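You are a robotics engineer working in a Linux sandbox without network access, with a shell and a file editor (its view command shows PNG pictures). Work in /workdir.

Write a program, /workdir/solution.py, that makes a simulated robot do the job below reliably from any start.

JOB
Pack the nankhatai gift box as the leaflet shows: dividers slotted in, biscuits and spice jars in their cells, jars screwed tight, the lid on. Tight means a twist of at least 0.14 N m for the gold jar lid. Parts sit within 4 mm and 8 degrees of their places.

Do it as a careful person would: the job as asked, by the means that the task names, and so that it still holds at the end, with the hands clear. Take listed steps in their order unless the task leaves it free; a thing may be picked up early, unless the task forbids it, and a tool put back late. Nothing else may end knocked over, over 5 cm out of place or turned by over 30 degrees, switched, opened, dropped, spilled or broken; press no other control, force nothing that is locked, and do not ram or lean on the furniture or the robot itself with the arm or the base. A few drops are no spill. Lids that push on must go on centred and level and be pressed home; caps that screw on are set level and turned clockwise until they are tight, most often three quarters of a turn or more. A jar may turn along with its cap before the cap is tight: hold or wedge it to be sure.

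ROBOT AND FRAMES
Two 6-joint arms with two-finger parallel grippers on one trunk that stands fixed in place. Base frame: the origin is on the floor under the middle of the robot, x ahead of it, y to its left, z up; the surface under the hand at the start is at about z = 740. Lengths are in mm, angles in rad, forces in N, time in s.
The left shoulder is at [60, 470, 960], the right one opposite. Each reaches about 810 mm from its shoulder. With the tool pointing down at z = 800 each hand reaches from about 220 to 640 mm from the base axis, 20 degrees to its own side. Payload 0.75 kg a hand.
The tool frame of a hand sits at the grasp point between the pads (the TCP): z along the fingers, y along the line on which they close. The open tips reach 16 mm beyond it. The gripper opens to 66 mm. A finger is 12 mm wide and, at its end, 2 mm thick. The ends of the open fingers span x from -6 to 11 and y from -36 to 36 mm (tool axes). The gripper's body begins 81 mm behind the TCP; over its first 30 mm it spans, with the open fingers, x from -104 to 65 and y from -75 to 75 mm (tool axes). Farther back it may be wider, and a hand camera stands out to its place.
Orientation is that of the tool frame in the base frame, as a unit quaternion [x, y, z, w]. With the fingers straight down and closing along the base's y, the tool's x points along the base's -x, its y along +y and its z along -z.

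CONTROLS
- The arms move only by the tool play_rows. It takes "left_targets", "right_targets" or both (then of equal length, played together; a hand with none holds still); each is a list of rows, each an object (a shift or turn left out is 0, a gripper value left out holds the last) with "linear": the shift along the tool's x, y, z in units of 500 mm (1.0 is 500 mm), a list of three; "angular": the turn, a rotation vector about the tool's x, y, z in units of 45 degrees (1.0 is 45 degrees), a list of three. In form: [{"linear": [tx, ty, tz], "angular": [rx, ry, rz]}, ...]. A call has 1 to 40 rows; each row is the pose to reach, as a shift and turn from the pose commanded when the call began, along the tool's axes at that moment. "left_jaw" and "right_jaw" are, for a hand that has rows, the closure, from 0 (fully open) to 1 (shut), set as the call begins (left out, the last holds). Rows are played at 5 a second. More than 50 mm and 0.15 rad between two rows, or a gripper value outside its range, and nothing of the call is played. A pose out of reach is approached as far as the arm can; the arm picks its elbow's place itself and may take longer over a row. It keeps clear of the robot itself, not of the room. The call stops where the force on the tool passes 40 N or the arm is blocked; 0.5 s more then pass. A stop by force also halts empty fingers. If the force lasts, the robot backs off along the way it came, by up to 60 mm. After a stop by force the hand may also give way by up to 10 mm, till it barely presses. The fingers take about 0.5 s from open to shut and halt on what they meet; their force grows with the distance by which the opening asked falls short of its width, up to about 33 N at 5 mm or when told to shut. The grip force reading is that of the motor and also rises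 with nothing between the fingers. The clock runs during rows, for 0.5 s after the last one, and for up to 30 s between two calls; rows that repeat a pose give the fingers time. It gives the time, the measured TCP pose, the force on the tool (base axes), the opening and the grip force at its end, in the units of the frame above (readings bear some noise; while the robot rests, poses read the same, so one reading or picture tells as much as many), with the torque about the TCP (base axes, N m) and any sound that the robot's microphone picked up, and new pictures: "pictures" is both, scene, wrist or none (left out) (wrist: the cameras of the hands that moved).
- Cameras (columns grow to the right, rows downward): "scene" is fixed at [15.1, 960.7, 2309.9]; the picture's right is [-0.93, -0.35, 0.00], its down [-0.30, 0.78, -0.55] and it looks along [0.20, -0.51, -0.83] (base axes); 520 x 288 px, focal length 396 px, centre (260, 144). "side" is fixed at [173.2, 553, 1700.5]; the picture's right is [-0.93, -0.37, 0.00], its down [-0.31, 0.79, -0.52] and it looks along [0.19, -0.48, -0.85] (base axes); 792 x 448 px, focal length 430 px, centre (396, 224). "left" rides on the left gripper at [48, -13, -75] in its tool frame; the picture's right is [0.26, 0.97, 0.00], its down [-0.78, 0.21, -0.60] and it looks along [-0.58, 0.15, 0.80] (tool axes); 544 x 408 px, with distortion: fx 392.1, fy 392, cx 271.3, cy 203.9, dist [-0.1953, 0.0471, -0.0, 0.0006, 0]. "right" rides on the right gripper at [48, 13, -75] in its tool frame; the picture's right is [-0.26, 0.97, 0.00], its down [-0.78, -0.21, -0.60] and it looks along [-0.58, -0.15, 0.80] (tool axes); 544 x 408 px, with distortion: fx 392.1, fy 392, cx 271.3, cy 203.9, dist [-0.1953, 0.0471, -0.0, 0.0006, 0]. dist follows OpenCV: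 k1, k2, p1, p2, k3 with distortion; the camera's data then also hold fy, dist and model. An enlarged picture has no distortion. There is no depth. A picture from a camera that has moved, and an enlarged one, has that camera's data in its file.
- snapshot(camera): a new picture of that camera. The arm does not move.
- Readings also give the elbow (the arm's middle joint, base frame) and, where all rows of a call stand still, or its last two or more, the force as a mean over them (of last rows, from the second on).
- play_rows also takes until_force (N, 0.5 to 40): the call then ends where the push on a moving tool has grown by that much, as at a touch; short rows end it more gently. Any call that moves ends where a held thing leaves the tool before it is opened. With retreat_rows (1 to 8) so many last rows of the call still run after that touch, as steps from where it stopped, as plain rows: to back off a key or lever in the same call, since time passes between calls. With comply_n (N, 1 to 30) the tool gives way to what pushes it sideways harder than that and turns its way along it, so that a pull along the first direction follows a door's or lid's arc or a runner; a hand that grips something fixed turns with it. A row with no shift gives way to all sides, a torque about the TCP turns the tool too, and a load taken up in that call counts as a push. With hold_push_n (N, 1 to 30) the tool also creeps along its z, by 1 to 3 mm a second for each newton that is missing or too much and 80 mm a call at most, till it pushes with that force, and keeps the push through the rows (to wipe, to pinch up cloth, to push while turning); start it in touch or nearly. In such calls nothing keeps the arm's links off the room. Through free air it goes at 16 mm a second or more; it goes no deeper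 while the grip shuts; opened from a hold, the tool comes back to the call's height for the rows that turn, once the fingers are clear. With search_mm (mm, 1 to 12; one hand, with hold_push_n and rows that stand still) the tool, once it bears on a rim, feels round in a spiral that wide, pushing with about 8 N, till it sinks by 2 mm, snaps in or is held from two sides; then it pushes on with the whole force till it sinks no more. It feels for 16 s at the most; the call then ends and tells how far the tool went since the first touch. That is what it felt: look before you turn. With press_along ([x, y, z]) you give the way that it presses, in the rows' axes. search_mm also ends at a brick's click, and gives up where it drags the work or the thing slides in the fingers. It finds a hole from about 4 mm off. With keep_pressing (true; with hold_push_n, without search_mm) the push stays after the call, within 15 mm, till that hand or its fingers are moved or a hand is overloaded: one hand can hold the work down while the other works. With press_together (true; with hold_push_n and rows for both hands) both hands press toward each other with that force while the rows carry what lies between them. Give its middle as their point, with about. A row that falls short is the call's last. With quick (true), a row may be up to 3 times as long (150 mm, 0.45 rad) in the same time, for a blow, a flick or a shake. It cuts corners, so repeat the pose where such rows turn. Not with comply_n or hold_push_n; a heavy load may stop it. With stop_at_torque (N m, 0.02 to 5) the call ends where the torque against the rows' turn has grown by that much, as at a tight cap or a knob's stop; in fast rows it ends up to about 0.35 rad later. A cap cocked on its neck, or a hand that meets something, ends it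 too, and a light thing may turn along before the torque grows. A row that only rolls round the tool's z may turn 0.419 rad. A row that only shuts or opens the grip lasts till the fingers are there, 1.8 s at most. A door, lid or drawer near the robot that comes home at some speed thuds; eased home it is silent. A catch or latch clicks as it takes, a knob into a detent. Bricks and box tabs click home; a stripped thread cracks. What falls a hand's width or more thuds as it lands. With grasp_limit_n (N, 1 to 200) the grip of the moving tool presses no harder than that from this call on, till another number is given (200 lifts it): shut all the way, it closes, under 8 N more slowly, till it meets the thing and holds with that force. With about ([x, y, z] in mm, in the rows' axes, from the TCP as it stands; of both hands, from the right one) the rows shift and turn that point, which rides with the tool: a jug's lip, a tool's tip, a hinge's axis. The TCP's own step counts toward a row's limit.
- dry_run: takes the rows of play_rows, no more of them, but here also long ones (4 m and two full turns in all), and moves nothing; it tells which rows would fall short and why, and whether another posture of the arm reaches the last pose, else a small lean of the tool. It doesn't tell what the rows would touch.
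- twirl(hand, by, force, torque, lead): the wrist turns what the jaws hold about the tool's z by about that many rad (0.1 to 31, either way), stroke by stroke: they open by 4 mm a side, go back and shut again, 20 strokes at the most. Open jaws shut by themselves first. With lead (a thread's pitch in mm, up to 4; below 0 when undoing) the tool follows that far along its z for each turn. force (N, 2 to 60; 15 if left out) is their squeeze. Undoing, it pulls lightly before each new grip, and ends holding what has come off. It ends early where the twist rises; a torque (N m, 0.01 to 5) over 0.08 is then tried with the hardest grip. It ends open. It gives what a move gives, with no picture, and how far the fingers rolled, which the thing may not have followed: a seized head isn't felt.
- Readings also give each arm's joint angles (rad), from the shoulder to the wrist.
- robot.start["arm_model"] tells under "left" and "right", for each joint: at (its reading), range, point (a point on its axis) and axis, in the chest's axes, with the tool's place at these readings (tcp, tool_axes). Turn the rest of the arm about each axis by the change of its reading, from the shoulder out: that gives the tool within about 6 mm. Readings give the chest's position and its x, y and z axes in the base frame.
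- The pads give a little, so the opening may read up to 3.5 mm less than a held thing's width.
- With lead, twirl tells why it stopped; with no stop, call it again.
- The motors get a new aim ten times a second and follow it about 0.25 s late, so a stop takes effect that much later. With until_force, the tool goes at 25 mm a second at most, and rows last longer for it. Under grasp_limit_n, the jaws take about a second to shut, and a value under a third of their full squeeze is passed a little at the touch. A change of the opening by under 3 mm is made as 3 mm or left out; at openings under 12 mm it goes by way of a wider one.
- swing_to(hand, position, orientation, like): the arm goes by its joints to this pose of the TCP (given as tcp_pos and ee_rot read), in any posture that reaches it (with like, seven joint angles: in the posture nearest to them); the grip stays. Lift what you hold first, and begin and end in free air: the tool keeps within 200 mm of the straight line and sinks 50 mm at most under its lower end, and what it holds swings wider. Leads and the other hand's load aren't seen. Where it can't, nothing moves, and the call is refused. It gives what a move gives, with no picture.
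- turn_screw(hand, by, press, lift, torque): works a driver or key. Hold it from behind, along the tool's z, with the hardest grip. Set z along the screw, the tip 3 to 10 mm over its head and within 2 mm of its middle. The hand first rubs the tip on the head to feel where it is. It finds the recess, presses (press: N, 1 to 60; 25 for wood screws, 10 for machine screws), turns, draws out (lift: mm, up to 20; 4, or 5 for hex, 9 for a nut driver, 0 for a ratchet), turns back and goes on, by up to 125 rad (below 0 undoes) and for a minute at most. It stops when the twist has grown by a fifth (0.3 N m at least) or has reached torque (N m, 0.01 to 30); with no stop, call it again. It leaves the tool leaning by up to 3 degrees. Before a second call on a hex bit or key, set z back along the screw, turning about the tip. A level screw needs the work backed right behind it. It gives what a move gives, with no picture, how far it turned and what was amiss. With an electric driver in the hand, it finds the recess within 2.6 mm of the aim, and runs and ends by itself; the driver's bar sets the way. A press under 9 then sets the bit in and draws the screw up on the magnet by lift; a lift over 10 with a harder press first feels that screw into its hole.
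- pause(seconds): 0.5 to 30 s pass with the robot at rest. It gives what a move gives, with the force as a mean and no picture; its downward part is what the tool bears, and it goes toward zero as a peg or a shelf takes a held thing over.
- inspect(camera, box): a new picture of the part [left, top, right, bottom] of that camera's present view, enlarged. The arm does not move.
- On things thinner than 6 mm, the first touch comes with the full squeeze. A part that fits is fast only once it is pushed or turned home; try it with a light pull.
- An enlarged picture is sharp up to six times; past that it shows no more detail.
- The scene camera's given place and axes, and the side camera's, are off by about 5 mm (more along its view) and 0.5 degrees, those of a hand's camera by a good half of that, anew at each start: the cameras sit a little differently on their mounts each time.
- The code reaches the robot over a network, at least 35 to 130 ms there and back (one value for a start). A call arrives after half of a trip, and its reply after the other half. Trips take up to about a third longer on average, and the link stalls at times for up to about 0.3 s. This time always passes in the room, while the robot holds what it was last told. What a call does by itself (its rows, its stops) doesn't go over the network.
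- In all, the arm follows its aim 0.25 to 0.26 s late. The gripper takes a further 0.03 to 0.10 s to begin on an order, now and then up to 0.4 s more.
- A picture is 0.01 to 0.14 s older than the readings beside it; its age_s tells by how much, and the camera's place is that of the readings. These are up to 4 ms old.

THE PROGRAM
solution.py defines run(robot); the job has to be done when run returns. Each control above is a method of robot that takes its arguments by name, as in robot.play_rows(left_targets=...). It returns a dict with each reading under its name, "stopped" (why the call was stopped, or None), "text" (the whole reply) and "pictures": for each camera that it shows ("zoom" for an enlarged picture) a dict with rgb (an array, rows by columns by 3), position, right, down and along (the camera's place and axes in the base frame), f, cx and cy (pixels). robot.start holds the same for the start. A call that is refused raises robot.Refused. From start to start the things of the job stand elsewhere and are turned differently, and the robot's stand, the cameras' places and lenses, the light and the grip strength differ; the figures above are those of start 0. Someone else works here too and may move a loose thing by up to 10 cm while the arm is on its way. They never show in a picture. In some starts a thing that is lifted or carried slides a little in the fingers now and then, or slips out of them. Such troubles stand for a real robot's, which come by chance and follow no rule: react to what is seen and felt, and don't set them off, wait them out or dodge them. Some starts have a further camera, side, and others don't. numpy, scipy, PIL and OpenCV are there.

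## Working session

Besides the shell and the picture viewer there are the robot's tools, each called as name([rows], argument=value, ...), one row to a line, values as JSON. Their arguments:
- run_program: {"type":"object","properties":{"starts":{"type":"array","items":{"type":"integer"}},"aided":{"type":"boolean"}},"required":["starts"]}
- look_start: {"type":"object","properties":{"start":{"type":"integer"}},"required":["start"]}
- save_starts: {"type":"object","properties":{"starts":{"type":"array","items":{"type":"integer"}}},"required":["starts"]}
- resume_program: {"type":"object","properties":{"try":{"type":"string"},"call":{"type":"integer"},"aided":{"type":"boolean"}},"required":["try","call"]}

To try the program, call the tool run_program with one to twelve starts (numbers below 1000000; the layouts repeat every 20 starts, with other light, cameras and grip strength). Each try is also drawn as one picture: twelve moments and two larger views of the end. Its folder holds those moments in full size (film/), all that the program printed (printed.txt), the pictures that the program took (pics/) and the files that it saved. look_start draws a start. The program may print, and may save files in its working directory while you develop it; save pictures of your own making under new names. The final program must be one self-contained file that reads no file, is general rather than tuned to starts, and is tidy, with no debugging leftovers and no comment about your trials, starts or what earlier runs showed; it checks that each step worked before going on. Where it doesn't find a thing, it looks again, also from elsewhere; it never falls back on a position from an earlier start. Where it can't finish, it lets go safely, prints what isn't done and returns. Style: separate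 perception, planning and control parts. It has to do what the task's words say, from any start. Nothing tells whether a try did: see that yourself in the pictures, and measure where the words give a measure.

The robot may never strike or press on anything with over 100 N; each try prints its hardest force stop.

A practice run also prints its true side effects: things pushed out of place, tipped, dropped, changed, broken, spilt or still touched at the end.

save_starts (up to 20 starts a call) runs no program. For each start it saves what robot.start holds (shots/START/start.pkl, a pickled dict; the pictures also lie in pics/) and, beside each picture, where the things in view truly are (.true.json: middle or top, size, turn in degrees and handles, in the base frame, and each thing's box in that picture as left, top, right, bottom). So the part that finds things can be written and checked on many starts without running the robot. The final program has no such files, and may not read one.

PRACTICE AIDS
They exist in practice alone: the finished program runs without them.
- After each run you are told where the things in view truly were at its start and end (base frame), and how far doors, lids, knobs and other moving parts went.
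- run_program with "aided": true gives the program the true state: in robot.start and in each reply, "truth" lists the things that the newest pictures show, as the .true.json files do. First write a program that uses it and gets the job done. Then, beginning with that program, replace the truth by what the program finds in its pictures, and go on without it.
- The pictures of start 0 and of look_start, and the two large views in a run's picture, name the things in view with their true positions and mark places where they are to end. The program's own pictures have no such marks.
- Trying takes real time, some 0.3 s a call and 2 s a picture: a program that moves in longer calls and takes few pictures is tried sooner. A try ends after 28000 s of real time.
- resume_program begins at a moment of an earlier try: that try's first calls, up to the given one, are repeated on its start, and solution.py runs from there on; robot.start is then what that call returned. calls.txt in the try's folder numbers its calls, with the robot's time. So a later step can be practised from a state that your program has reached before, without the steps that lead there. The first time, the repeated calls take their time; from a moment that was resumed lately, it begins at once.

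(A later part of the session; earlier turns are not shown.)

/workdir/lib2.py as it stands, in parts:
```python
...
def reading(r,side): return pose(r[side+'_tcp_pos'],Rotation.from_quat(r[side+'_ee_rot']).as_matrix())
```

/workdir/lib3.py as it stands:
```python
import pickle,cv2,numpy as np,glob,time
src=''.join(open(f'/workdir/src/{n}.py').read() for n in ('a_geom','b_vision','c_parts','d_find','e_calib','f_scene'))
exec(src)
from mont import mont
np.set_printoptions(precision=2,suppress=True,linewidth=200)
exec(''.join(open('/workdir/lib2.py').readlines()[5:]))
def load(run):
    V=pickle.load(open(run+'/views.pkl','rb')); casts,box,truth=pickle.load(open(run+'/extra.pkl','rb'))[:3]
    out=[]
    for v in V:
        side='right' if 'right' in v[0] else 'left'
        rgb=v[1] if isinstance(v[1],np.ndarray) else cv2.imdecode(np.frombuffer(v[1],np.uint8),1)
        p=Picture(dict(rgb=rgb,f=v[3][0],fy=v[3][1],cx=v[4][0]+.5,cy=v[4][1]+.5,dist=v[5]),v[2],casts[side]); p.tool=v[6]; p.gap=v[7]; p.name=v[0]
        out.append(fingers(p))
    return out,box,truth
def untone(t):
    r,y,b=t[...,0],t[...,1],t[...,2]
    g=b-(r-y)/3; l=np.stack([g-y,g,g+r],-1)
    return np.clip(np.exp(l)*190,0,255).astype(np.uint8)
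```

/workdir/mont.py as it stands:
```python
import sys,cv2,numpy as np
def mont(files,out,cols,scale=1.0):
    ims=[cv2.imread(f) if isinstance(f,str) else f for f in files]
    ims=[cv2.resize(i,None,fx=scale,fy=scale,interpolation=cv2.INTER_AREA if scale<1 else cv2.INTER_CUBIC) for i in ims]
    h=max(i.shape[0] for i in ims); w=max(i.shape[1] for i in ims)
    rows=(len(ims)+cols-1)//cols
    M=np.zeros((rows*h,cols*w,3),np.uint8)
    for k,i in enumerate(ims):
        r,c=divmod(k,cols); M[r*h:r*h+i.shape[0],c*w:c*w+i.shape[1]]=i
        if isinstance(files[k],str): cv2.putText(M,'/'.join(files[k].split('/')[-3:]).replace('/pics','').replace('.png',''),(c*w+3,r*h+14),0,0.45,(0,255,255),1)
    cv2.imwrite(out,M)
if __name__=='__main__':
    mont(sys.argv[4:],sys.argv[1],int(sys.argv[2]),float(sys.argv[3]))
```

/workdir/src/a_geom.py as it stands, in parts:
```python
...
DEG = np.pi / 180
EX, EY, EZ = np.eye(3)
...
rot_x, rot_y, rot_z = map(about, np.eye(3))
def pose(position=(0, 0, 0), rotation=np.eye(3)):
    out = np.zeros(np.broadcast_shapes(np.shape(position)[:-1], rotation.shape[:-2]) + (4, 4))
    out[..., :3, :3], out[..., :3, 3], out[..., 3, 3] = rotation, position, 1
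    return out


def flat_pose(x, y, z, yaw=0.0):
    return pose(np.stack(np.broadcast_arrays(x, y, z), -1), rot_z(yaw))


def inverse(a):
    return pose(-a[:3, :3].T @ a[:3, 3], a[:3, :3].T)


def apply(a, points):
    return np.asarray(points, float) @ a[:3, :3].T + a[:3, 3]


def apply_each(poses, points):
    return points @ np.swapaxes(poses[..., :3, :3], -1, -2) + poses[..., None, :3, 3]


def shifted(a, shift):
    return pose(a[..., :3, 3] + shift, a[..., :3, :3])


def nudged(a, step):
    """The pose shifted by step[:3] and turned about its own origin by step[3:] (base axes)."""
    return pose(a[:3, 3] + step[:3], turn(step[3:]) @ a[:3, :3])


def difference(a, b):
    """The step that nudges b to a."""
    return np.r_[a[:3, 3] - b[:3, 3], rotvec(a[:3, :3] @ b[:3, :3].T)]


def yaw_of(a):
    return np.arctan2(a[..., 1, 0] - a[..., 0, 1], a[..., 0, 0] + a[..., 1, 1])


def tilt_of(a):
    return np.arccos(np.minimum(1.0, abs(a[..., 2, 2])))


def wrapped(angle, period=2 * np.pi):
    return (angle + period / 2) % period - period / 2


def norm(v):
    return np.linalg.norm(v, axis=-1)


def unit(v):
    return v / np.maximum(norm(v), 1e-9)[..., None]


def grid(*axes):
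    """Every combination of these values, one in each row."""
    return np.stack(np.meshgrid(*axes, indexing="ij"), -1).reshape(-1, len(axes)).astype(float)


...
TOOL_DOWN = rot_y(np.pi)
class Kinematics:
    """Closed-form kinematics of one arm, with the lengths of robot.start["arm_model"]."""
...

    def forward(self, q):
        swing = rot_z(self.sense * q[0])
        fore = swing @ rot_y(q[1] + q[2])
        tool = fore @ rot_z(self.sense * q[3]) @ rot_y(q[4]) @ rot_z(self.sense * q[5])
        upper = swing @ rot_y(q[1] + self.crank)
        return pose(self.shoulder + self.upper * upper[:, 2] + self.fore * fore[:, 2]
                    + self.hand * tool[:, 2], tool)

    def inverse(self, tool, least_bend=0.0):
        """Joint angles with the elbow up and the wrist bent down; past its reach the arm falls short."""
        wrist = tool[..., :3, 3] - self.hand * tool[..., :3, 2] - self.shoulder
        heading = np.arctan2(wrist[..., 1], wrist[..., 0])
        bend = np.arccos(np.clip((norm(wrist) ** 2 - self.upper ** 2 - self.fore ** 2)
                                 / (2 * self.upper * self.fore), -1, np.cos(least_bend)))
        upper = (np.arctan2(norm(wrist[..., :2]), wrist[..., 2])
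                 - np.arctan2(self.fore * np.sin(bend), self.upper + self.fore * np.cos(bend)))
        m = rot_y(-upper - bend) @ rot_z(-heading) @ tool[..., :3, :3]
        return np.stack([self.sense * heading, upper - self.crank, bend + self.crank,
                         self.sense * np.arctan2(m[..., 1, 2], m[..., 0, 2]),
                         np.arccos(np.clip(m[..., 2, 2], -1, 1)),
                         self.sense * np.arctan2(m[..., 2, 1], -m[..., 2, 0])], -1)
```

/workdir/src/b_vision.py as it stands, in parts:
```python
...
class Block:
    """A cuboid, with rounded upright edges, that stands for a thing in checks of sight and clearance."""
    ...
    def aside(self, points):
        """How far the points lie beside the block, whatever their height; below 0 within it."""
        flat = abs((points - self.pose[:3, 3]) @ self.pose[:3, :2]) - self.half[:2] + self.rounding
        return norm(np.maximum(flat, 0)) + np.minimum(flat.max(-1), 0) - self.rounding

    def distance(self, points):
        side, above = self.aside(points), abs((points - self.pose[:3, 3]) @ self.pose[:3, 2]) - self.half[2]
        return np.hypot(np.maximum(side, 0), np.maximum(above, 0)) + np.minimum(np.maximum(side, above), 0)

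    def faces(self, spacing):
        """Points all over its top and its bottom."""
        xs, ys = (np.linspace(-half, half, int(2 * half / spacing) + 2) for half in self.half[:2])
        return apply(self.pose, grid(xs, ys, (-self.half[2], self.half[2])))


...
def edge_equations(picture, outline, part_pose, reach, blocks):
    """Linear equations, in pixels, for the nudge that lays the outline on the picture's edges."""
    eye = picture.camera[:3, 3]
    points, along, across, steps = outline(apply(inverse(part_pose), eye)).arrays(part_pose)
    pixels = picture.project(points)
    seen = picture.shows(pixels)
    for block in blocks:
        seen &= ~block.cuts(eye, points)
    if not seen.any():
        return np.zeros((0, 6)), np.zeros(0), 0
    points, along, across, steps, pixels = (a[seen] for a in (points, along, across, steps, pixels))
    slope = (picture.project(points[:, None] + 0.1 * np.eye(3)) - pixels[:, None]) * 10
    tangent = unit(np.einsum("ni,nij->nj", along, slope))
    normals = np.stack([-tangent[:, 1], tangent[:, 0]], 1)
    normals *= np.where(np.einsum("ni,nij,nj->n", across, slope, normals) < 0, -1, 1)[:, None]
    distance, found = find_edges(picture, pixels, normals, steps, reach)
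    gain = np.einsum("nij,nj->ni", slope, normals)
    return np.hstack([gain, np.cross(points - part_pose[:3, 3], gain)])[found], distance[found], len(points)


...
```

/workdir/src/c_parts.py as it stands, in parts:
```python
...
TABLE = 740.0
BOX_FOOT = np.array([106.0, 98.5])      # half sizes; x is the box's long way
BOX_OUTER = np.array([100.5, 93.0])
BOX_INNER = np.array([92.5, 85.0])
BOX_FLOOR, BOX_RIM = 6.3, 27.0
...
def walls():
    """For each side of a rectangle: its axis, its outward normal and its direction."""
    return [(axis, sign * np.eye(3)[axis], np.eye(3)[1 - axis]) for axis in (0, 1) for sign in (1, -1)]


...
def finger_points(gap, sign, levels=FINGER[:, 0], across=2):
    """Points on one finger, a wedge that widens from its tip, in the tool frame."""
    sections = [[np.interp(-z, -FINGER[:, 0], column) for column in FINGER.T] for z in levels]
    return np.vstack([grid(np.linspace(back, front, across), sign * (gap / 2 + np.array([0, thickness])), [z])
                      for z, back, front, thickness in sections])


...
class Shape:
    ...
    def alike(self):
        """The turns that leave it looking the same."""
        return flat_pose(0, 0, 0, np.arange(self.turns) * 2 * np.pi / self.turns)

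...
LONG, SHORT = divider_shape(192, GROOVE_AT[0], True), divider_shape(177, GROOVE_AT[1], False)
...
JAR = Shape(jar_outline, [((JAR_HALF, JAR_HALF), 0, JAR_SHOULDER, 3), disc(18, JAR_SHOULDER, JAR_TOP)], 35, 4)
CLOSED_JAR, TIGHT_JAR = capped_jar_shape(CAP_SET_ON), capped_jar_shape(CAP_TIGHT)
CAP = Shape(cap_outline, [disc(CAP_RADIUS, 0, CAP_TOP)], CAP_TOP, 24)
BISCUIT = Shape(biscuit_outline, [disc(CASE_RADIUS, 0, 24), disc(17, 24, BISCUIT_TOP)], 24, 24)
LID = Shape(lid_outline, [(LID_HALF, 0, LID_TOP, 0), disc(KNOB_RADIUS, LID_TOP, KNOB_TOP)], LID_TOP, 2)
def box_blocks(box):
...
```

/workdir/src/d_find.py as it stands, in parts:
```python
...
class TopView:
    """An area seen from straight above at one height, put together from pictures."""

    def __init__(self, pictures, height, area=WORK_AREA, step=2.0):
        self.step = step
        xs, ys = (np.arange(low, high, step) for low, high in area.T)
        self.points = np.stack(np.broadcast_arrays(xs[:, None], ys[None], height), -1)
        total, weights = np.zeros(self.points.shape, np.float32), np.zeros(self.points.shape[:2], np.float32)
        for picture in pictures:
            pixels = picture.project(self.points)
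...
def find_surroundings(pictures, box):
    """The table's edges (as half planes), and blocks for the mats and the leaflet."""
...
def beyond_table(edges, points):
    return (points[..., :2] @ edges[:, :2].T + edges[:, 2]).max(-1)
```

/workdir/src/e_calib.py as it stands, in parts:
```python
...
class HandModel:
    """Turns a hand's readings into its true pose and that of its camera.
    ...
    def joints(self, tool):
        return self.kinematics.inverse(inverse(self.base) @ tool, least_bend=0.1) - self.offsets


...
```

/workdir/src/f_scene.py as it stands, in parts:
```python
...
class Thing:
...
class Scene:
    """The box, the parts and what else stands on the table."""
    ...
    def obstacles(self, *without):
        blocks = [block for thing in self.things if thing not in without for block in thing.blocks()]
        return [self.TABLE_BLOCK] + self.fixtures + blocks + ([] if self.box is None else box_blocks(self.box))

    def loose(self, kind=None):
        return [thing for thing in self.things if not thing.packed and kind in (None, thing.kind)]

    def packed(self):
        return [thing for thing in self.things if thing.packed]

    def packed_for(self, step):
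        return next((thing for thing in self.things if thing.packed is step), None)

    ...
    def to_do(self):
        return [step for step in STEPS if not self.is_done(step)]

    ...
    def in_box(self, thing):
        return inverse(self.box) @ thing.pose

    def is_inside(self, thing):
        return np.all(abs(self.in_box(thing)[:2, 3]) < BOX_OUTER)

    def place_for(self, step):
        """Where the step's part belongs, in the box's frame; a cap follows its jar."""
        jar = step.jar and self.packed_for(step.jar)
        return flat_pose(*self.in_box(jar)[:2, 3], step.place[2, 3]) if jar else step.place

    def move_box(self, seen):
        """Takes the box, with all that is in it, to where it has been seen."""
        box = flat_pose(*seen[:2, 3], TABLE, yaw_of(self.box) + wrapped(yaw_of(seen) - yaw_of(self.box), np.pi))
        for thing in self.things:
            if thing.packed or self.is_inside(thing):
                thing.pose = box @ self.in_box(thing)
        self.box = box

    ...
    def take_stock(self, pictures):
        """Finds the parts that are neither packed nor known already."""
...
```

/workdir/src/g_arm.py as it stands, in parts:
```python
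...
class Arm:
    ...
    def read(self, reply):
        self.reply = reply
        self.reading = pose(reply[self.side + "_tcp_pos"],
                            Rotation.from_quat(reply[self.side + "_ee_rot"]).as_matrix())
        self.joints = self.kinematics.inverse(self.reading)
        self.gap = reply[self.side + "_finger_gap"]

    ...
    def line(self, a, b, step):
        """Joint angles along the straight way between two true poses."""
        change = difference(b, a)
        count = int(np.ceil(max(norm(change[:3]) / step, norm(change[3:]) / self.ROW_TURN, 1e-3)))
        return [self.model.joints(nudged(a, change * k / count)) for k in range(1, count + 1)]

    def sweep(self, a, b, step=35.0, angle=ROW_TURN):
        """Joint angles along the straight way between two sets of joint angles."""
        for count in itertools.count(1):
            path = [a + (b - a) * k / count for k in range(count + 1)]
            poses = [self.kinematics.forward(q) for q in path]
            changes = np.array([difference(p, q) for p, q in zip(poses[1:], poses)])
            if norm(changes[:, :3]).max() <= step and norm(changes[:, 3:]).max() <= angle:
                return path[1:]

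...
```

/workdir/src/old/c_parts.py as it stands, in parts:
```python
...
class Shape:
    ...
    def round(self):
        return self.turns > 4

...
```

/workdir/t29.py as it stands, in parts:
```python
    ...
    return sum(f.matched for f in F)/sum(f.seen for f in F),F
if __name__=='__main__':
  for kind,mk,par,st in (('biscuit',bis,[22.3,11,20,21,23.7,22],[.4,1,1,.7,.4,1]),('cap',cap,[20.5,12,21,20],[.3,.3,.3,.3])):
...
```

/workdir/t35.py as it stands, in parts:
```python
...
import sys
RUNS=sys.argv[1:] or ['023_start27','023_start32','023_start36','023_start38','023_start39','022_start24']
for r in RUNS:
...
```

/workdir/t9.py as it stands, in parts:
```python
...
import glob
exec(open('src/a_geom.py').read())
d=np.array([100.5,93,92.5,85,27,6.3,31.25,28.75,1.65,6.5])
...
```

```bash
cd /workdir/src; python3 - <<'EOF'
s=open('a_geom.py').read()
a=s.index('    def forward(self, q):'); b=s.index('    def inverse(self, tool')
s=s[:a]+'''    def forward(self, joints):
        q = np.moveaxis(joints, -1, 0)
        swing = rot_z(self.sense * q[0])
        fore = swing @ rot_y(q[1] + q[2])
        tool = fore @ rot_z(self.sense * q[3]) @ rot_y(q[4]) @ rot_z(self.sense * q[5])
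        upper = swing @ rot_y(q[1] + self.crank)
        return pose(self.shoulder + self.upper * upper[..., 2] + self.fore * fore[..., 2]
                    + self.hand * tool[..., 2], tool)

'''+s[b:]
open('a_geom.py','w').write(s)
EOF
cat > g_plan.py <<'EOF'


# =============================================================================
# Planning: grips, and what a pose of the hand costs
# =============================================================================

@dataclass
class Grip:
    """How a part is held and put in its place."""
    tips: float         # height of the fingertips over the part's foot
    width: float        # of the part between the pads
    opening: float      # of the hand on its way to the part
    release: float      # the opening that lets it go
    force: float
    entry: float        # the height over its place at which it may first touch something
    press: float        # the push that seats it; with none it is let go just over its place
    offsets: tuple = (0,)
    yaws: tuple = (0,)
    leans: tuple = (0,)


DIVIDER_GRIP = Grip(9, 2.5, 20, 14, 200, 21, 5, offsets=(0, -15, 15, -41, 41, -73, 73),
                    leans=np.arange(-24, 25, 4) * DEG)
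JAR_GRIP = Grip(23, 46, 64, 55, 20, 21, 1.5)
GRIPS = {LONG: DIVIDER_GRIP, SHORT: DIVIDER_GRIP, JAR: JAR_GRIP, CLOSED_JAR: JAR_GRIP, TIGHT_JAR: JAR_GRIP,
         CAP: Grip(3, 42, 60, 52, 20, 6.5, 2.5),
         BISCUIT: Grip(13, 49, 62, 54, 4, 21, 0),
         LID: Grip(60, 24, 45, 45, 200, 21, 18, yaws=np.arange(0, 180, 15) * DEG)}
WALL_GRIP = Grip(BOX_RIM - 12, 8, 20, 18, 25, 0, 0)
TILTS = np.arange(-30, 31, 6) * DEG
PAD, PAD_HALF = np.array([2.0, 0, 10]), 6.0     # the middle of the fingers' ends, in the tool frame

HAND_BODY = np.vstack([block.faces(16) for block in (
    Block(pose((56, 0, -83)), np.array([9, 28, 10])), Block(pose((0, 0, -93)), np.array([28, 72, 12])),
    Block(pose((-67, 0, -119)), np.array([37, 35, 16])), Block(pose((0, 0, -170)), np.array([42, 42, 30])))])


def hand_points(opening):
    levels = (16, 12, 8, 3, -3, -10, -18, -28, -38, -50, -70)
    return np.vstack([finger_points(opening, sign, levels, 4) for sign in (-1, 1)] + [HAND_BODY])


def hold_at(tips, yaw, tilt):
    """Tool poses with the fingers' ends over these points, tilted about the line on which they close."""
    rotation = rot_z(yaw) @ rot_y(-tilt) @ TOOL_DOWN
    rise = PAD_HALF * (np.cos(tilt) + abs(np.sin(tilt)))
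    return pose(tips + np.multiply.outer(rise, EZ) - rotation @ PAD, rotation)


def strain(model, tools):
    """A hand does fine work best upright and with its elbow well bent; out of reach costs infinity."""
    q = model.joints(tools)
    low, high = model.kinematics.limits.T
    cost = (tilt_of(tools) / (22 * DEG)) ** 2 + (np.maximum(1.0 - q[..., 2], 0) / 0.27) ** 2 + 0.02 * q[..., 5] ** 2
    return np.where(np.all((q > low + 0.1) & (q < high - 0.1), -1) & (q[..., 2] > 0.36), cost, np.inf)


def clearances(tools, points, blocks):
    """The least distance of these points of the tool from each block that is near, for each pose."""
    placed = apply_each(tools, points)
    near = [block for block in blocks if block.distance(tools[:, :3, 3]).min() < norm(points).max() + 30]
    return np.stack([block.distance(placed).min(-1) for block in near] + [np.full(len(tools), 99.0)], -1)


def effort(model, tools, opening, blocks, room=5.0):
    """The strain of each pose, and more where the hand has less than this room."""
    cost = strain(model, tools)
    worth = cost < cost.min() + 12
    if blocks and worth.any():
        lack = np.maximum(room - clearances(tools[worth], hand_points(opening), blocks), 0)
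        cost[worth] += ((lack / (0.5 * room)) ** 2).sum(-1)
    return np.where(worth, cost, np.inf)


# =============================================================================
# Planning: where to look from, and the way there
# =============================================================================

ROW_TURN = 0.11
SIGHT = unit(np.array([0, -0.27, 1]))   # in the camera's axes: the part of the picture that the fingers leave free


def heading(model, point):
    away = point - model.kinematics.shoulder
    return np.arctan2(away[1], away[0])


def viewpoint(model, blocks, target, distance, out=0, aside=0, roll=0, facing=None):
    """The tool pose nearest to these wishes (in degrees) from which the camera has the target in view."""
    facing = heading(model, target) if facing is None else facing
    more_out, farther = grid(range(0, 60, 4), (1, 1.1, 1.2, 1.35, 1.5, 1.8, 2.2)).T
    rotation = rot_z(facing) @ rot_y(-(out + more_out) * DEG) @ rot_x(aside * DEG) @ rot_z(roll * DEG) @ TOOL_DOWN
    seen = apply(model.mount, np.outer(distance * farther, SIGHT))
    tools = pose(target - np.einsum("nij,nj->ni", rotation, seen), rotation)
    cost = (more_out / 15 + 4 * (farther - 1) + 1e-3 * strain(model, tools) + 2 * (model.joints(tools)[:, 2] < 0.5)
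            + np.maximum(25 - clearances(tools, hand_points(66), blocks).min(-1), 0))
    return tools[cost.argmin()] if cost.min() < 20 else None


def line(model, a, b, step):
    """Joint angles along the straight way between two true poses."""
    change = difference(b, a)
    count = int(np.ceil(max(norm(change[:3]) / step, norm(change[3:]) / ROW_TURN, 1e-3)))
    return [model.joints(nudged(a, change * k / count)) for k in range(1, count + 1)]


def sweep(kinematics, a, b, step=35.0, angle=ROW_TURN):
    """Joint angles along the straight way between two sets of joint angles."""
    change = np.diff(kinematics.forward(np.linspace(a, b, 21)), axis=0)
    shift, turned = norm(change[:, :3, 3]).max(), norm(change[:, :3, :3].reshape(-1, 9)).max() / np.sqrt(2)
    return list(np.linspace(a, b, 1 + int(np.ceil(20 * max(shift / step, turned / angle, 1e-3))))[1:])


def route(model, start, target, points, blocks):
    """Joint angles of a way up, across and down on which these points of the tool keep clear."""
    far = norm(target[:2, 3] - start[:2, 3]) > 120
    ways = []
    for floor in np.arange(72 if far else 0, 260, 18) + TABLE:
        up, over = (shifted(tool, max(0, floor - apply(tool, points)[:, 2].min()) * EZ) for tool in (start, target))
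        across = sweep(model.kinematics, model.joints(up), model.joints(over))
        room = clearances(model.tool(np.array([model.joints(up)] + across)), points, blocks).min()
        ways.append((min(room, 12) - 0.01 * floor, up, over, across))
        if room > 12:
            break
    _, up, over, across = max(ways, key=lambda way: way[0])
    rise = line(model, start, up, 25) + [model.joints(up)] if up[2, 3] > start[2, 3] + 1 else []
    fall = [model.joints(over)] + line(model, over, target, 15) if over[2, 3] > target[2, 3] + 1 else []
    return rise + across + fall


# =============================================================================
# Planning: how to take a part and how to put it in
# =============================================================================

@dataclass
class Option:
    """The ways in which one hand can take a part: as it will hold it, as it takes it, and what that costs."""
    model: HandModel
    holds: np.ndarray
    grasps: np.ndarray
    costs: np.ndarray


def take_option(model, thing, blocks):
    """A divider at the edge of reach may be taken by a hand that leans; it straightens as it comes free."""
    grip = GRIPS[thing.shape]
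    offset, yaw, tilt = grid(grip.offsets, grip.yaws, TILTS).T
    holds = hold_at(np.outer(offset, EX) + grip.tips * EZ, yaw, tilt)
    leans, pivot = np.array(grip.leans, float), pose((grip.tips + PAD_HALF) * EZ)
    changes = (pivot @ pose(rotation=rot_x(leans)) @ inverse(pivot))[:, None] @ thing.shape.alike
    grasps = changes.reshape(-1, 4, 4) @ holds[:, None]
    costs = (effort(model, thing.pose @ grasps, grip.opening, blocks) + (offset[:, None] / 70) ** 2
             + np.repeat(abs(leans) / (5 * DEG), thing.shape.turns))
    keep = np.isfinite(costs.min(1))
    return Option(model, holds[keep], grasps[np.arange(len(holds)), costs.argmin(1)][keep], costs.min(1)[keep])


def choose_thing(models, scene, step):
    """The loose part for this step: one that lies amiss in the box, else the easiest to take."""
    def cost(thing):
        options = [take_option(model, thing, scene.obstacles(thing)) for model in models]
        amiss = norm((scene.in_box(thing) - step.place)[:2, 3]) / 100 - 100 if scene.is_inside(thing) else 0
        return min(option.costs.min(initial=np.inf) for option in options) + amiss
    return min(scene.loose(step.kind), key=cost, default=None)


def plan_grasp(model, scene, thing, step):
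    """The cost of the best way for this hand to pack the thing, and the tool's pose on the thing."""
    blocks = scene.obstacles(thing)
    option = take_option(model, thing, blocks)
    if not len(option.costs):
        return np.inf, None
    tools = scene.box @ scene.place_for(step) @ thing.shape.alike @ option.holds[:, None]
    costs = option.costs + effort(model, tools, GRIPS[thing.shape].release, blocks).min(1)
    return costs.min(), option.grasps[costs.argmin()]


def plan_place(model, scene, thing, step, hold):
    """The cost of the best way to put in the thing as it is held, and its pose in the box then."""
    places = scene.place_for(step) @ thing.shape.alike
    costs = effort(model, scene.box @ places @ hold, GRIPS[thing.shape].release, scene.obstacles(thing))
    return costs.min(), places[costs.argmin()]


def twist_costs(model, boxes, step):
    return 2 * strain(model, pose((boxes @ step.place)[..., :3, 3] + PAD[2] * EZ, TOOL_DOWN))


# =============================================================================
# Planning: where to slide the box so that the hands reach into it
# =============================================================================

@dataclass
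class Slide:
    model: HandModel
    hold: np.ndarray    # the tool's pose on the box's wall
    goal: np.ndarray


def slide_path(start, goals, count):
    """Poses of the box from its start to each goal."""
    share = np.linspace(0, 1, count + 1)
    shift, angle = goals[..., :3, 3] - start[:3, 3], wrapped(yaw_of(goals) - yaw_of(start))
    return pose(start[:3, 3] + shift[..., None, :] * share[:, None], rot_z(yaw_of(start) + angle[..., None] * share))


def open_places(scene):
    """The places that the box can be slid to in a straight line, and the drawbacks of each."""
    corner, step = np.array([150.0, -450.0]), 3.0
    cells = np.stack(np.broadcast_arrays(*np.ogrid[150:800:step, -450:450:step], TABLE), -1)
    blocks = scene.fixtures + [thing.blocks()[0] for thing in scene.loose() if not scene.is_inside(thing)]
    free = np.min([block.aside(cells) for block in blocks] + [np.full(cells.shape[:2], 99.0)], 0)
    rim = box_blocks(np.eye(4))[0].faces(15)
    rim = rim[(rim[:, 2] < 1) & np.any(abs(rim[:, :2]) > BOX_FOOT - 1, 1)]

    def room(boxes):
        index = np.clip((apply_each(boxes, rim)[..., :2] - corner) / step + 0.5, 0, np.array(free.shape) - 1)
        return free[index[..., 0].astype(int), index[..., 1].astype(int)].min(-1)

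    x, y, yaw = grid(range(280, 600, 10), range(-260, 261, 10), np.arange(-180, 180, 10) * DEG).T
    places = flat_pose(x, y, TABLE, yaw)
    turned, overhang = abs(wrapped(yaw - yaw_of(scene.box))), beyond_table(scene.edges, places[:, :3, 3]) + 100
    keep = np.flatnonzero((turned < 125 * DEG) & (overhang < 30))
    keep = keep[room(places[keep]) > 10]
    keep = keep[room(slide_path(scene.box, places[keep], 24)).min(-1) > min(7, room(scene.box) - 1.5)]
    drawback = (np.maximum(overhang, 0) / 50) ** 2 + 0.15 * turned + norm(places[:, :2, 3] - scene.box[:2, 3]) / 2000
    return places[keep], drawback[keep]


def step_costs(models, scene, step, boxes, options=None):
    """What a step would cost with the box at each of these places."""
    if step.kind is None:
        return np.min([twist_costs(model, boxes, step) for model in models], 0)
    if options is None:
        options = [take_option(model, thing, []) for model in models for thing in scene.loose(step.kind)[:1]]
    best = np.full(len(boxes), np.inf)
    for option in options:
        for index in np.flatnonzero(option.costs < option.costs.min(initial=np.inf) + 3):
            tools = boxes[:, None] @ (step.place @ step.kind.shape.alike[::1 + step.kind.shape.turns // 16]
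                                      @ option.holds[index])
            best = np.minimum(best, option.costs[index] - option.costs.min() + strain(option.model, tools).min(1))
    return best


def wall_holds():
    holds = []
    for axis, normal, along in walls():
        offset, yaw, tilt = grid(range(-72, 73, 12), np.array([0.5, -0.5] if axis == 0 else [0, 1]) * np.pi,
                                 np.array([-20, 0, 20]) * DEG).T
        middle = normal * (BOX_OUTER[axis] + BOX_INNER[axis]) / 2 + WALL_GRIP.tips * EZ
        holds.append(hold_at(middle + np.outer(offset, along), yaw, tilt))
    return np.concatenate(holds)


def plan_slide(models, free_models, scene, step, options):
    """A slide of the box that eases this step and the next ones by enough, or None."""
    present = step_costs(models, scene, step, scene.box[None], options)[0]
    if present < 0.8:
        return None
    places, drawback = open_places(scene)
    boxes = np.concatenate([places, scene.box[None]])
    costs = np.minimum(step_costs(models, scene, step, boxes, options), 30 + norm(boxes[:, :2, 3]) / 50)
    for count, later in enumerate([other for other in scene.to_do() if other is not step][:7], 1):
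        costs += 0.75 ** count * np.minimum(step_costs(models, scene, later, boxes), 2.5)
    gain = costs[-1] - costs[:-1] - drawback - 0.6
    order = [index for index in np.argsort(-gain)[:400] if gain[index] > 0]
    places, gain, holds, slides = places[order], gain[order], wall_holds(), []
    for model in free_models if order else ():
        first = effort(model, scene.box @ holds, WALL_GRIP.opening, scene.obstacles(), room=4.0)
        for index in np.argsort(first)[:40]:
            last = places @ holds[index]
            wound = abs(model.joints(last)[:, 5] - model.joints(scene.box @ holds[index])[5]) > 2.8
            worth = gain - 0.25 * (first[index] - min(first.min(), 2) + strain(model, last)) - 99 * wound
            slides += [(worth[best], Slide(model, holds[index], places[best])) for best in np.argsort(-worth)[:3]]
    outside = scene.fixtures + [block for thing in scene.loose() if not scene.is_inside(thing)
                                for block in thing.blocks()]
    for worth, slide in sorted((slide for slide in slides if slide[0] > 0), key=lambda slide: -slide[0]):
        tools = slide_path(scene.box, slide.goal, 16) @ slide.hold
        if (clearances(tools, hand_points(WALL_GRIP.opening), outside).min() > 4
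                and np.isfinite(strain(slide.model, tools)).all()):
            return slide
    return None
EOF
cd ..; sed -i "s/'e_calib','f_scene'/'e_calib','f_scene','g_plan'/" lib3.py
cat > t36.py <<'EOF'
from lib3 import *
import sys,os
st=pickle.load(open('/workdir/shots/0/start.pkl','rb'))
def models():
    out=[]
    for side in ('left','right'):
        k=Kinematics(st,side); m=HandModel(k,reading(st,side),st['pictures'][side]); m.side=side[0]; out.append(m)
    return out
def scene_of(r):
    f='runs/%s/scene.pkl'%r
    if not os.path.exists(f):
        P,box,truth=load('runs/'+r); S=[p for p in P if 'survey' in p.name]
        sc=Scene(); sc.box=box; sc.edges,sc.fixtures=find_surroundings(S,box); sc.take_stock(S)
        pickle.dump((box,sc.edges,[(b.pose,b.half) for b in sc.fixtures],[(t.kind.name,t.pose) for t in sc.things]),open(f,'wb'))
    box,edges,fx,th=pickle.load(open(f,'rb')); sc=Scene(); sc.box=box; sc.edges=edges; sc.fixtures=[Block(*b) for b in fx]
    sc.things=[Thing([k for k in KINDS if k.name==n][0],p) for n,p in th]; return sc
def desc(m,T): return '%d°e%.2f'%(tilt_of(T)/DEG,m.joints(T)[2])
def simulate(sc,M):
    out=[]
    for step in STEPS:
        th=choose_thing(M,sc,step) if step.kind else None
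        opts=[take_option(m,th,sc.obstacles(th)) for m in M] if th else None
        for n in range(3):
            s=plan_slide(M,M,sc,step,opts)
            if s is None: break
            sc.move_box(sc.box); old=sc.box
            for t in sc.packed(): t.pose=s.goal@inverse(old)@t.pose
            sc.box=s.goal; out.append('\n   SLIDE %s(%d,%d,%d)'%(s.model.side,*s.goal[:2,3],yaw_of(s.goal)/DEG))
        if th is None:
            c,m=min(((twist_costs(m,sc.box,step),m) for m in M),key=lambda x:x[0]); sc.packed_for(step.jar).shape=TIGHT_JAR
            out.append('tw:%s e%.2f'%(m.side,m.joints(pose((sc.box@step.place)[:3,3]+10*EZ,TOOL_DOWN))[2])); continue
        (c,g),m=min(((plan_grasp(m,sc,th,step),m) for m in M),key=lambda x:x[0][0])
        if not np.isfinite(c): out.append('FAIL '+step.name); break
        o=take_option(m,th,sc.obstacles(th)); h=o.holds[[np.allclose(x,g) for x in o.grasps].index(True)]
        c2,pl=plan_place(m,sc,th,step,h); G=GRIPS[th.shape]
        cl=lambda T,op:clearances(T[None],hand_points(op),[b for b in sc.obstacles(th)[1:] if b.half[2]>5]).min()
        out.append('%s:%s%.1f[%s %s o%d c%d/%d]'%(step.kind.name[:4],m.side,c,desc(m,th.pose@g),desc(m,sc.box@pl@h),apply(h,PAD)[0],cl(th.pose@g,G.opening),cl(sc.box@pl@h,G.release)))
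        if step.jar: sc.things.remove(th); sc.packed_for(step.jar).shape=CLOSED_JAR
        else: th.pose=sc.box@pl; th.packed=step
    return out
if __name__=='__main__':
  for r in sys.argv[1:] or ['023_start27','023_start32','023_start36','023_start38','023_start39','022_start24']:
    sc=scene_of(r); t0=time.time(); print(r,sc.box[:2,3]); print('  ',' '.join(simulate(sc,models())),round(time.time()-t0),'s')
EOF
python3 t36.py
```

```text
023_start27 [464.73 115.23]
   long:l0.1[0°e1.82 0°e1.30 o0 c21/39] long:l0.1[0°e1.63 0°e0.95 o0 c20/39] shor:l0.0[0°e1.42 0°e1.26 o0 c20/16] shor:l0.1[0°e1.16 0°e0.99 o0 c18/16] saff:l2.6[5°e2.29 6°e0.98 o0 c61/2] pist:l2.9[2°e1.93 11°e1.38 o0 c39/2] clov:l2.5[5°e2.03 6°e1.24 o0 c28/2] jar :l0.3[5°e2.51 6°e0.99 o0 c89/8] jar :l0.2[0°e1.66 0°e1.12 o0 c99/8] jar :l0.7[0°e1.98 0°e1.35 o0 c96/8] 
   SLIDE l(340,90,90) tw:l e1.24 tw:l e1.54 tw:l e1.78 coco:r9.2[0°e2.10 0°e1.10 o0 c18/0] rose:l9.4[8°e0.93 11°e1.87 o0 c22/0] 
   SLIDE l(320,90,100) card:r12.7[17°e1.25 18°e0.71 o0 c10/0] card:r10.0[7°e1.96 11°e0.93 o0 c48/0] rose:r16.3[20°e2.16 24°e0.74 o0 c7/0] coco:l11.1[18°e0.89 18°e1.69 o0 c6/0] box :r1.2[12°e1.12 11°e0.80 o0 c82/12] 39 s
023_start32 [459.16  42.06]
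   long:l0.1[0°e1.71 0°e1.00 o-15 c21/39] long:l0.6[6°e1.59 6°e0.98 o-41 c19/37] shor:l0.1[0°e1.27 0°e0.96 o0 c21/16] shor:l1.4[11°e1.14 11°e0.95 o-41 c26/3] 
   SLIDE r(350,60,90) saff:l2.5[0°e2.15 0°e1.01 o0 c30/2] pist:l2.7[5°e1.70 6°e1.29 o0 c40/2] clov:l2.5[5°e1.90 6°e1.57 o0 c45/2] jar :l0.2[4°e1.75 6°e1.16 o0 c99/8] jar :l0.2[0°e2.51 0°e1.36 o0 c99/8] jar :l0.6[0°e2.04 0°e1.63 o0 c26/8] tw:r e1.05 tw:l e1.38 tw:l e1.64 coco:r9.2[0°e1.42 0°e1.26 o0 c56/0] rose:r9.4[1°e1.92 6°e0.95 o0 c35/0] 
   SLIDE l(320,-10,90) card:r9.2[0°e2.18 0°e0.96 o0 c16/0] card:r9.2[2°e1.92 6°e1.45 o0 c6/0] rose:r9.3[3°e2.52 6°e1.00 o0 c54/0] coco:r10.5[11°e2.30 11°e0.84 o0 c55/0] box :r0.0[2°e1.30 0°e1.18 o0 c99/12] 36 s
023_start36 [529.47  97.42]
   
   SLIDE l(430,120,-180) long:l0.0[0°e1.51 0°e1.20 o0 c20/39] long:l0.0[0°e1.28 0°e1.44 o0 c20/39] shor:l0.0[0°e0.99 0°e1.46 o0 c20/16] shor:l1.6[7°e0.80 6°e1.07 o0 c83/15] saff:l2.5[0°e2.21 0°e1.00 o0 c31/2] pist:l2.7[4°e2.48 11°e1.12 o0 c95/2] clov:l2.5[6°e1.80 6°e1.48 o0 c17/2] jar :l0.4[0°e1.79 0°e0.98 o0 c36/8] jar :l0.8[0°e1.94 0°e1.32 o0 c38/8] jar :l0.9[0°e1.51 0°e1.56 o0 c99/8] tw:l e1.00 tw:l e1.33 tw:l e1.58 
   SLIDE l(370,40,-180) coco:r9.3[6°e1.44 6°e0.92 o0 c6/0] rose:r9.3[5°e1.90 6°e1.22 o0 c13/0] card:r9.2[0°e2.21 0°e1.29 o0 c54/0] card:r16.8[29°e2.27 30°e0.76 o0 c29/-1] rose:l10.7[24°e0.91 24°e1.88 o0 c31/0] coco:r10.6[12°e1.85 11°e0.81 o0 c4/0] box :r0.6[12°e1.00 11°e0.98 o0 c99/12] 30 s
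023_start38 [593.37  78.67]
   
   SLIDE l(440,90,80) long:l0.1[0°e1.18 0°e1.24 o15 c8/39] long:l0.2[0°e0.92 0°e1.03 o-15 c19/39] shor:l2.3[9°e0.84 6°e1.13 o0 c23/15] shor:l6.1[17°e0.71 6°e1.16 o0 c65/15] saff:l2.5[0°e1.02 6°e1.00 o0 c65/2] pist:l2.9[4°e1.35 11°e1.39 o0 c23/2] clov:l2.5[3°e1.51 11°e1.10 o0 c99/2] jar :l0.4[6°e1.87 6°e1.00 o0 c16/8] jar :l0.5[0°e2.10 0°e1.13 o0 c69/8] jar :l0.8[0°e2.04 0°e1.35 o0 c99/8] 
   SLIDE l(410,40,90) tw:r e0.90 tw:l e1.02 tw:l e1.35 coco:r9.2[0°e2.00 0°e1.17 o0 c28/0] rose:r9.7[6°e1.63 6°e0.88 o0 c43/0] card:r14.0[23°e1.11 24°e0.98 o0 c48/-1] card:r10.0[5°e2.00 11°e0.93 o0 c98/0] rose:r16.7[24°e1.11 24°e0.73 o0 c35/0] FAIL cocoa biscuit in its place 20 s
023_start39 [482.48  32.66]
   
   SLIDE r(360,40,-90) long:l0.0[0°e1.60 0°e1.12 o0 c21/39] long:l0.0[0°e1.39 0°e1.34 o0 c20/39] shor:l0.1[0°e1.15 0°e1.05 o0 c21/16] shor:l0.7[11°e0.94 11°e1.22 o0 c7/13] saff:l2.5[6°e1.95 6°e1.45 o0 c29/2] pist:l2.7[5°e1.48 6°e1.15 o0 c25/2] clov:l2.6[1°e2.44 11°e1.02 o0 c34/2] jar :l0.3[0°e2.27 0°e1.52 o0 c63/8] jar :l0.6[0°e1.88 0°e1.22 o0 c10/8] jar :l1.0[5°e2.05 6°e0.97 o0 c99/7] tw:l e1.53 tw:l e1.24 tw:r e1.14 
   SLIDE l(340,0,-90) coco:r11.6[18°e2.20 18°e0.83 o0 c9/0] rose:r9.3[5°e1.96 6°e0.97 o0 c18/0] card:r9.2[2°e2.21 6°e1.33 o0 c14/0] card:r9.3[7°e1.95 6°e0.97 o0 c5/0] rose:r9.3[1°e2.30 11°e1.47 o0 c38/0] coco:r9.3[5°e1.74 6°e1.68 o0 c7/0] box :r0.0[0°e1.18 0°e1.04 o0 c46/12] 33 s
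022_start24 [553.22 -48.59]
   
   SLIDE r(420,-10,90) long:l0.2[6°e1.02 6°e1.02 o-15 c18/39] long:l1.4[12°e0.84 11°e1.01 o-41 c20/34] shor:l4.3[14°e0.71 11°e1.22 o-41 c23/3] shor:l7.7[26°e0.78 18°e0.87 o-41 c81/3] saff:l5.3[23°e1.36 24°e0.78 o0 c35/2] pist:l3.3[11°e1.24 11°e0.94 o0 c56/2] clov:l2.5[0°e2.14 0°e1.04 o0 c99/2] jar :l1.6[7°e1.59 24°e0.90 o0 c20/8] jar :l0.8[12°e1.71 11°e0.98 o0 c99/8] jar :l6.0[1°e0.91 6°e1.00 o0 c99/8] tw:r e1.16 
   SLIDE l(410,-30,90) tw:r e0.95 tw:l e0.97 coco:r9.2[0°e1.41 0°e1.52 o0 c13/0] rose:r9.4[4°e1.86 6°e1.22 o0 c19/0] card:r9.6[0°e1.63 6°e0.94 o0 c6/0] card:r9.2[2°e2.04 6°e1.17 o0 c56/0] rose:r10.1[6°e1.62 11°e0.98 o0 c9/0] coco:r13.9[13°e1.95 18°e0.72 o0 c68/0] box :r0.6[11°e0.98 11°e1.19 o0 c79/12] 16 s
```

```bash
cd /workdir; python3 - <<'EOF'
s=open('src/g_plan.py').read()
s=s.replace('''    best = np.full(len(boxes), np.inf)
    for option in options:
        for index in np.flatnonzero(option.costs < option.costs.min(initial=np.inf) + 3):
            tools = boxes[:, None] @ (step.place @ step.kind.shape.alike[::1 + step.kind.shape.turns // 16]
                                      @ option.holds[index])
            best = np.minimum(best, option.costs[index] - option.costs.min() + strain(option.model, tools).min(1))
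    return best
''','''    best = np.full(len(boxes), np.inf)
    least = min((option.costs.min(initial=np.inf) for option in options), default=np.inf)
    places = step.place @ step.kind.shape.alike[::1 + step.kind.shape.turns // 16]
    for option in options:
        for hold, cost in zip(option.holds, option.costs):
            if cost < least + 2.5:
                best = np.minimum(best, cost - least + strain(option.model, boxes[:, None] @ (places @ hold)).min(1))
    return best
''')
s=s.replace('''    press: float        # the push that seats it; with none it is let go just over its place
''','''    press: float        # the push that seats it
    drop: float = 0.0   # the height over its place at which it is let go
''')
s=s.replace("JAR_GRIP = Grip(23, 46, 64, 55, 20, 21, 1.5)","JAR_GRIP = Grip(23, 46, 64, 53, 20, 21, 1.5)")
s=s.replace("BISCUIT: Grip(13, 49, 62, 54, 4, 21, 0),","BISCUIT: Grip(14, 49, 62, 53, 4, 21, 0, drop=2.5),")
s=s.replace('''def plan_grasp(model, scene, thing, step):''','''def placing_effort(model, scene, thing, step, holds):
    grip = GRIPS[thing.shape]
    tools = scene.box @ shifted(scene.place_for(step), grip.drop * EZ) @ thing.shape.alike @ holds[:, None]
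    return effort(model, tools, grip.release, scene.obstacles(thing), room=3.5)


def plan_grasp(model, scene, thing, step):''')
s=s.replace('''    blocks = scene.obstacles(thing)
    option = take_option(model, thing, blocks)
    if not len(option.costs):
        return np.inf, None
    tools = scene.box @ scene.place_for(step) @ thing.shape.alike @ option.holds[:, None]
    costs = option.costs + effort(model, tools, GRIPS[thing.shape].release, blocks).min(1)
''','''    option = take_option(model, thing, scene.obstacles(thing))
    if not len(option.costs):
        return np.inf, None
    costs = option.costs + placing_effort(model, scene, thing, step, option.holds).min(1)
''')
s=s.replace('''    places = scene.place_for(step) @ thing.shape.alike
    costs = effort(model, scene.box @ places @ hold, GRIPS[thing.shape].release, scene.obstacles(thing))
    return costs.min(), places[costs.argmin()]
''','''    costs = placing_effort(model, scene, thing, step, hold[None])[0]
    return costs.min(), scene.place_for(step) @ thing.shape.alike[costs.argmin()]
''')
open('src/g_plan.py','w').write(s)
EOF
sed -i 's/cl(sc.box@pl@h,G.release)/cl(sc.box@shifted(pl,G.drop*EZ)@h,G.release)/' t36.py; python3 t36.py 023_start27 023_start36 023_start38 022_start24
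```

```text
023_start27 [464.73 115.23]
   long:l0.1[0°e1.82 0°e1.30 o0 c21/39] long:l0.1[0°e1.63 0°e0.95 o0 c20/39] shor:l0.0[0°e1.42 0°e1.26 o0 c20/16] shor:l0.1[0°e1.16 0°e0.99 o0 c18/16] saff:l0.7[5°e2.29 6°e0.98 o0 c61/2] pist:l0.9[8°e1.87 6°e0.99 o0 c38/2] clov:l0.6[5°e2.03 6°e1.24 o0 c28/2] jar :l0.3[5°e2.51 6°e0.99 o0 c89/8] jar :l0.2[0°e1.66 0°e1.12 o0 c99/8] jar :l0.7[0°e1.98 0°e1.35 o0 c96/8] 
   SLIDE l(330,90,100) tw:l e1.25 tw:l e1.58 tw:l e1.84 coco:r2.5[12°e1.91 11°e1.08 o0 c16/1] rose:r2.5[5°e1.52 11°e1.09 o0 c15/1] card:r4.3[17°e1.25 18°e0.78 o0 c10/1] card:r4.5[7°e1.93 11°e0.92 o0 c51/0] rose:r7.6[20°e2.15 24°e0.79 o0 c7/0] coco:l3.8[18°e0.89 18°e1.73 o0 c6/1] box :r1.4[18°e1.25 18°e0.97 o0 c95/12] 35 s
023_start36 [529.47  97.42]
   
   SLIDE l(430,120,-180) long:l0.0[0°e1.51 0°e1.20 o0 c20/39] long:l0.0[0°e1.28 0°e1.44 o0 c20/39] shor:l0.0[0°e0.99 0°e1.46 o0 c20/16] shor:l1.6[7°e0.80 6°e1.07 o0 c83/15] saff:l0.5[0°e2.21 0°e1.00 o0 c31/2] pist:l0.8[4°e2.48 11°e1.12 o0 c95/2] clov:l0.5[0°e1.90 0°e1.57 o0 c17/2] jar :l0.4[0°e1.79 0°e0.98 o0 c36/8] jar :l0.8[0°e1.94 0°e1.32 o0 c38/8] jar :l0.9[0°e1.51 0°e1.56 o0 c99/8] tw:l e1.00 tw:l e1.33 tw:l e1.58 
   SLIDE l(370,40,-180) coco:r3.4[11°e1.56 11°e1.10 o0 c5/0] rose:r2.6[11°e1.59 11°e1.12 o0 c10/1] card:r2.6[11°e2.03 11°e1.37 o0 c47/1] card:r12.3[29°e2.27 30°e0.83 o0 c29/0] rose:l4.5[24°e0.86 18°e1.49 o0 c43/1] coco:r5.3[18°e1.94 18°e1.01 o0 c6/0] box :r0.6[12°e1.00 11°e0.98 o0 c99/12] 29 s
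023_start38 [593.37  78.67]
   
   SLIDE l(440,90,80) long:l0.1[0°e1.18 0°e1.24 o15 c8/39] long:l0.2[0°e0.92 0°e1.03 o-15 c19/39] shor:l2.3[9°e0.84 6°e1.13 o0 c23/15] shor:l6.0[17°e0.78 6°e1.34 o-41 c53/3] saff:l0.6[0°e1.02 6°e1.00 o0 c65/2] pist:l1.0[10°e1.29 6°e1.00 o0 c22/2] clov:l0.6[6°e1.62 6°e1.24 o0 c99/2] jar :l0.4[6°e1.87 6°e1.00 o0 c16/8] jar :l0.5[0°e2.10 0°e1.13 o0 c69/8] jar :l0.8[0°e2.04 0°e1.35 o0 c99/8] 
   SLIDE l(410,40,90) tw:r e0.90 tw:l e1.02 tw:l e1.35 coco:r2.5[11°e1.81 11°e1.09 o0 c28/1] rose:r2.4[0°e1.61 11°e1.11 o0 c40/1] card:r4.3[17°e1.25 18°e0.79 o0 c64/1] card:r4.3[5°e1.92 11°e0.96 o0 c97/0] rose:r7.7[24°e1.29 24°e0.83 o0 c18/0] FAIL cocoa biscuit in its place 20 s
022_start24 [553.22 -48.59]
   
   SLIDE r(420,-10,90) long:l0.2[6°e1.02 6°e1.02 o-15 c18/39] long:l1.4[12°e0.84 11°e1.01 o-41 c20/34] shor:l3.8[13°e0.80 6°e1.14 o-41 c24/3] shor:l7.5[26°e0.78 18°e0.87 o-41 c81/3] saff:l4.0[23°e1.36 24°e0.78 o0 c35/2] pist:l1.5[11°e1.24 11°e0.85 o0 c56/2] clov:l0.5[0°e2.14 0°e1.04 o0 c99/2] jar :l1.6[7°e1.59 24°e0.90 o0 c20/8] jar :l0.8[12°e1.71 11°e0.98 o0 c99/8] jar :l6.0[1°e0.91 6°e1.00 o0 c99/8] tw:r e1.16 
   SLIDE l(410,-30,90) tw:r e0.95 tw:l e0.97 coco:r2.5[11°e1.14 11°e1.48 o0 c6/1] rose:r2.3[2°e1.74 11°e1.14 o0 c18/1] card:r2.4[5°e1.50 11°e1.16 o0 c8/1] card:r2.3[5°e1.93 11°e0.99 o0 c64/1] rose:r4.3[6°e1.60 11°e1.01 o0 c8/0] coco:r6.2[13°e1.95 18°e0.72 o0 c68/1] box :r0.6[11°e0.98 11°e1.19 o0 c79/12] 16 s
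```

```bash
cd /workdir; cat > t37.py <<'EOF'
from t36 import *
sc=scene_of('023_start38'); M=models(); simulate(sc,M); step=sc.to_do()[0]; print(step.name,(sc.box@step.place)[:3,3],[ (t.kind.name,t.pose[:3,3]) for t in sc.loose()])
th=sc.loose(step.kind)[0]
for m in M:
    o=take_option(m,th,sc.obstacles(th)); print(o.costs,tilt_of(o.holds)/DEG)
    if len(o.costs): print(placing_effort(m,sc,th,step,o.holds).min(1))
EOF
python3 t37.py
```

```text
cocoa biscuit in its place [467.5 102.5 746.3] [('box lid', array([ 652.16, -148.2 ,  732.92])), ('cocoa biscuit', array([ 489.8 , -122.23,  741.77]))]
[] []
[1.89 1.22 0.71 0.33 0.11 0.   0.08 0.3  0.67 1.19 1.86] [30. 24. 18. 12.  6.  0.  6. 12. 18. 24. 30.]
[inf inf inf inf inf inf inf inf inf inf inf]
```

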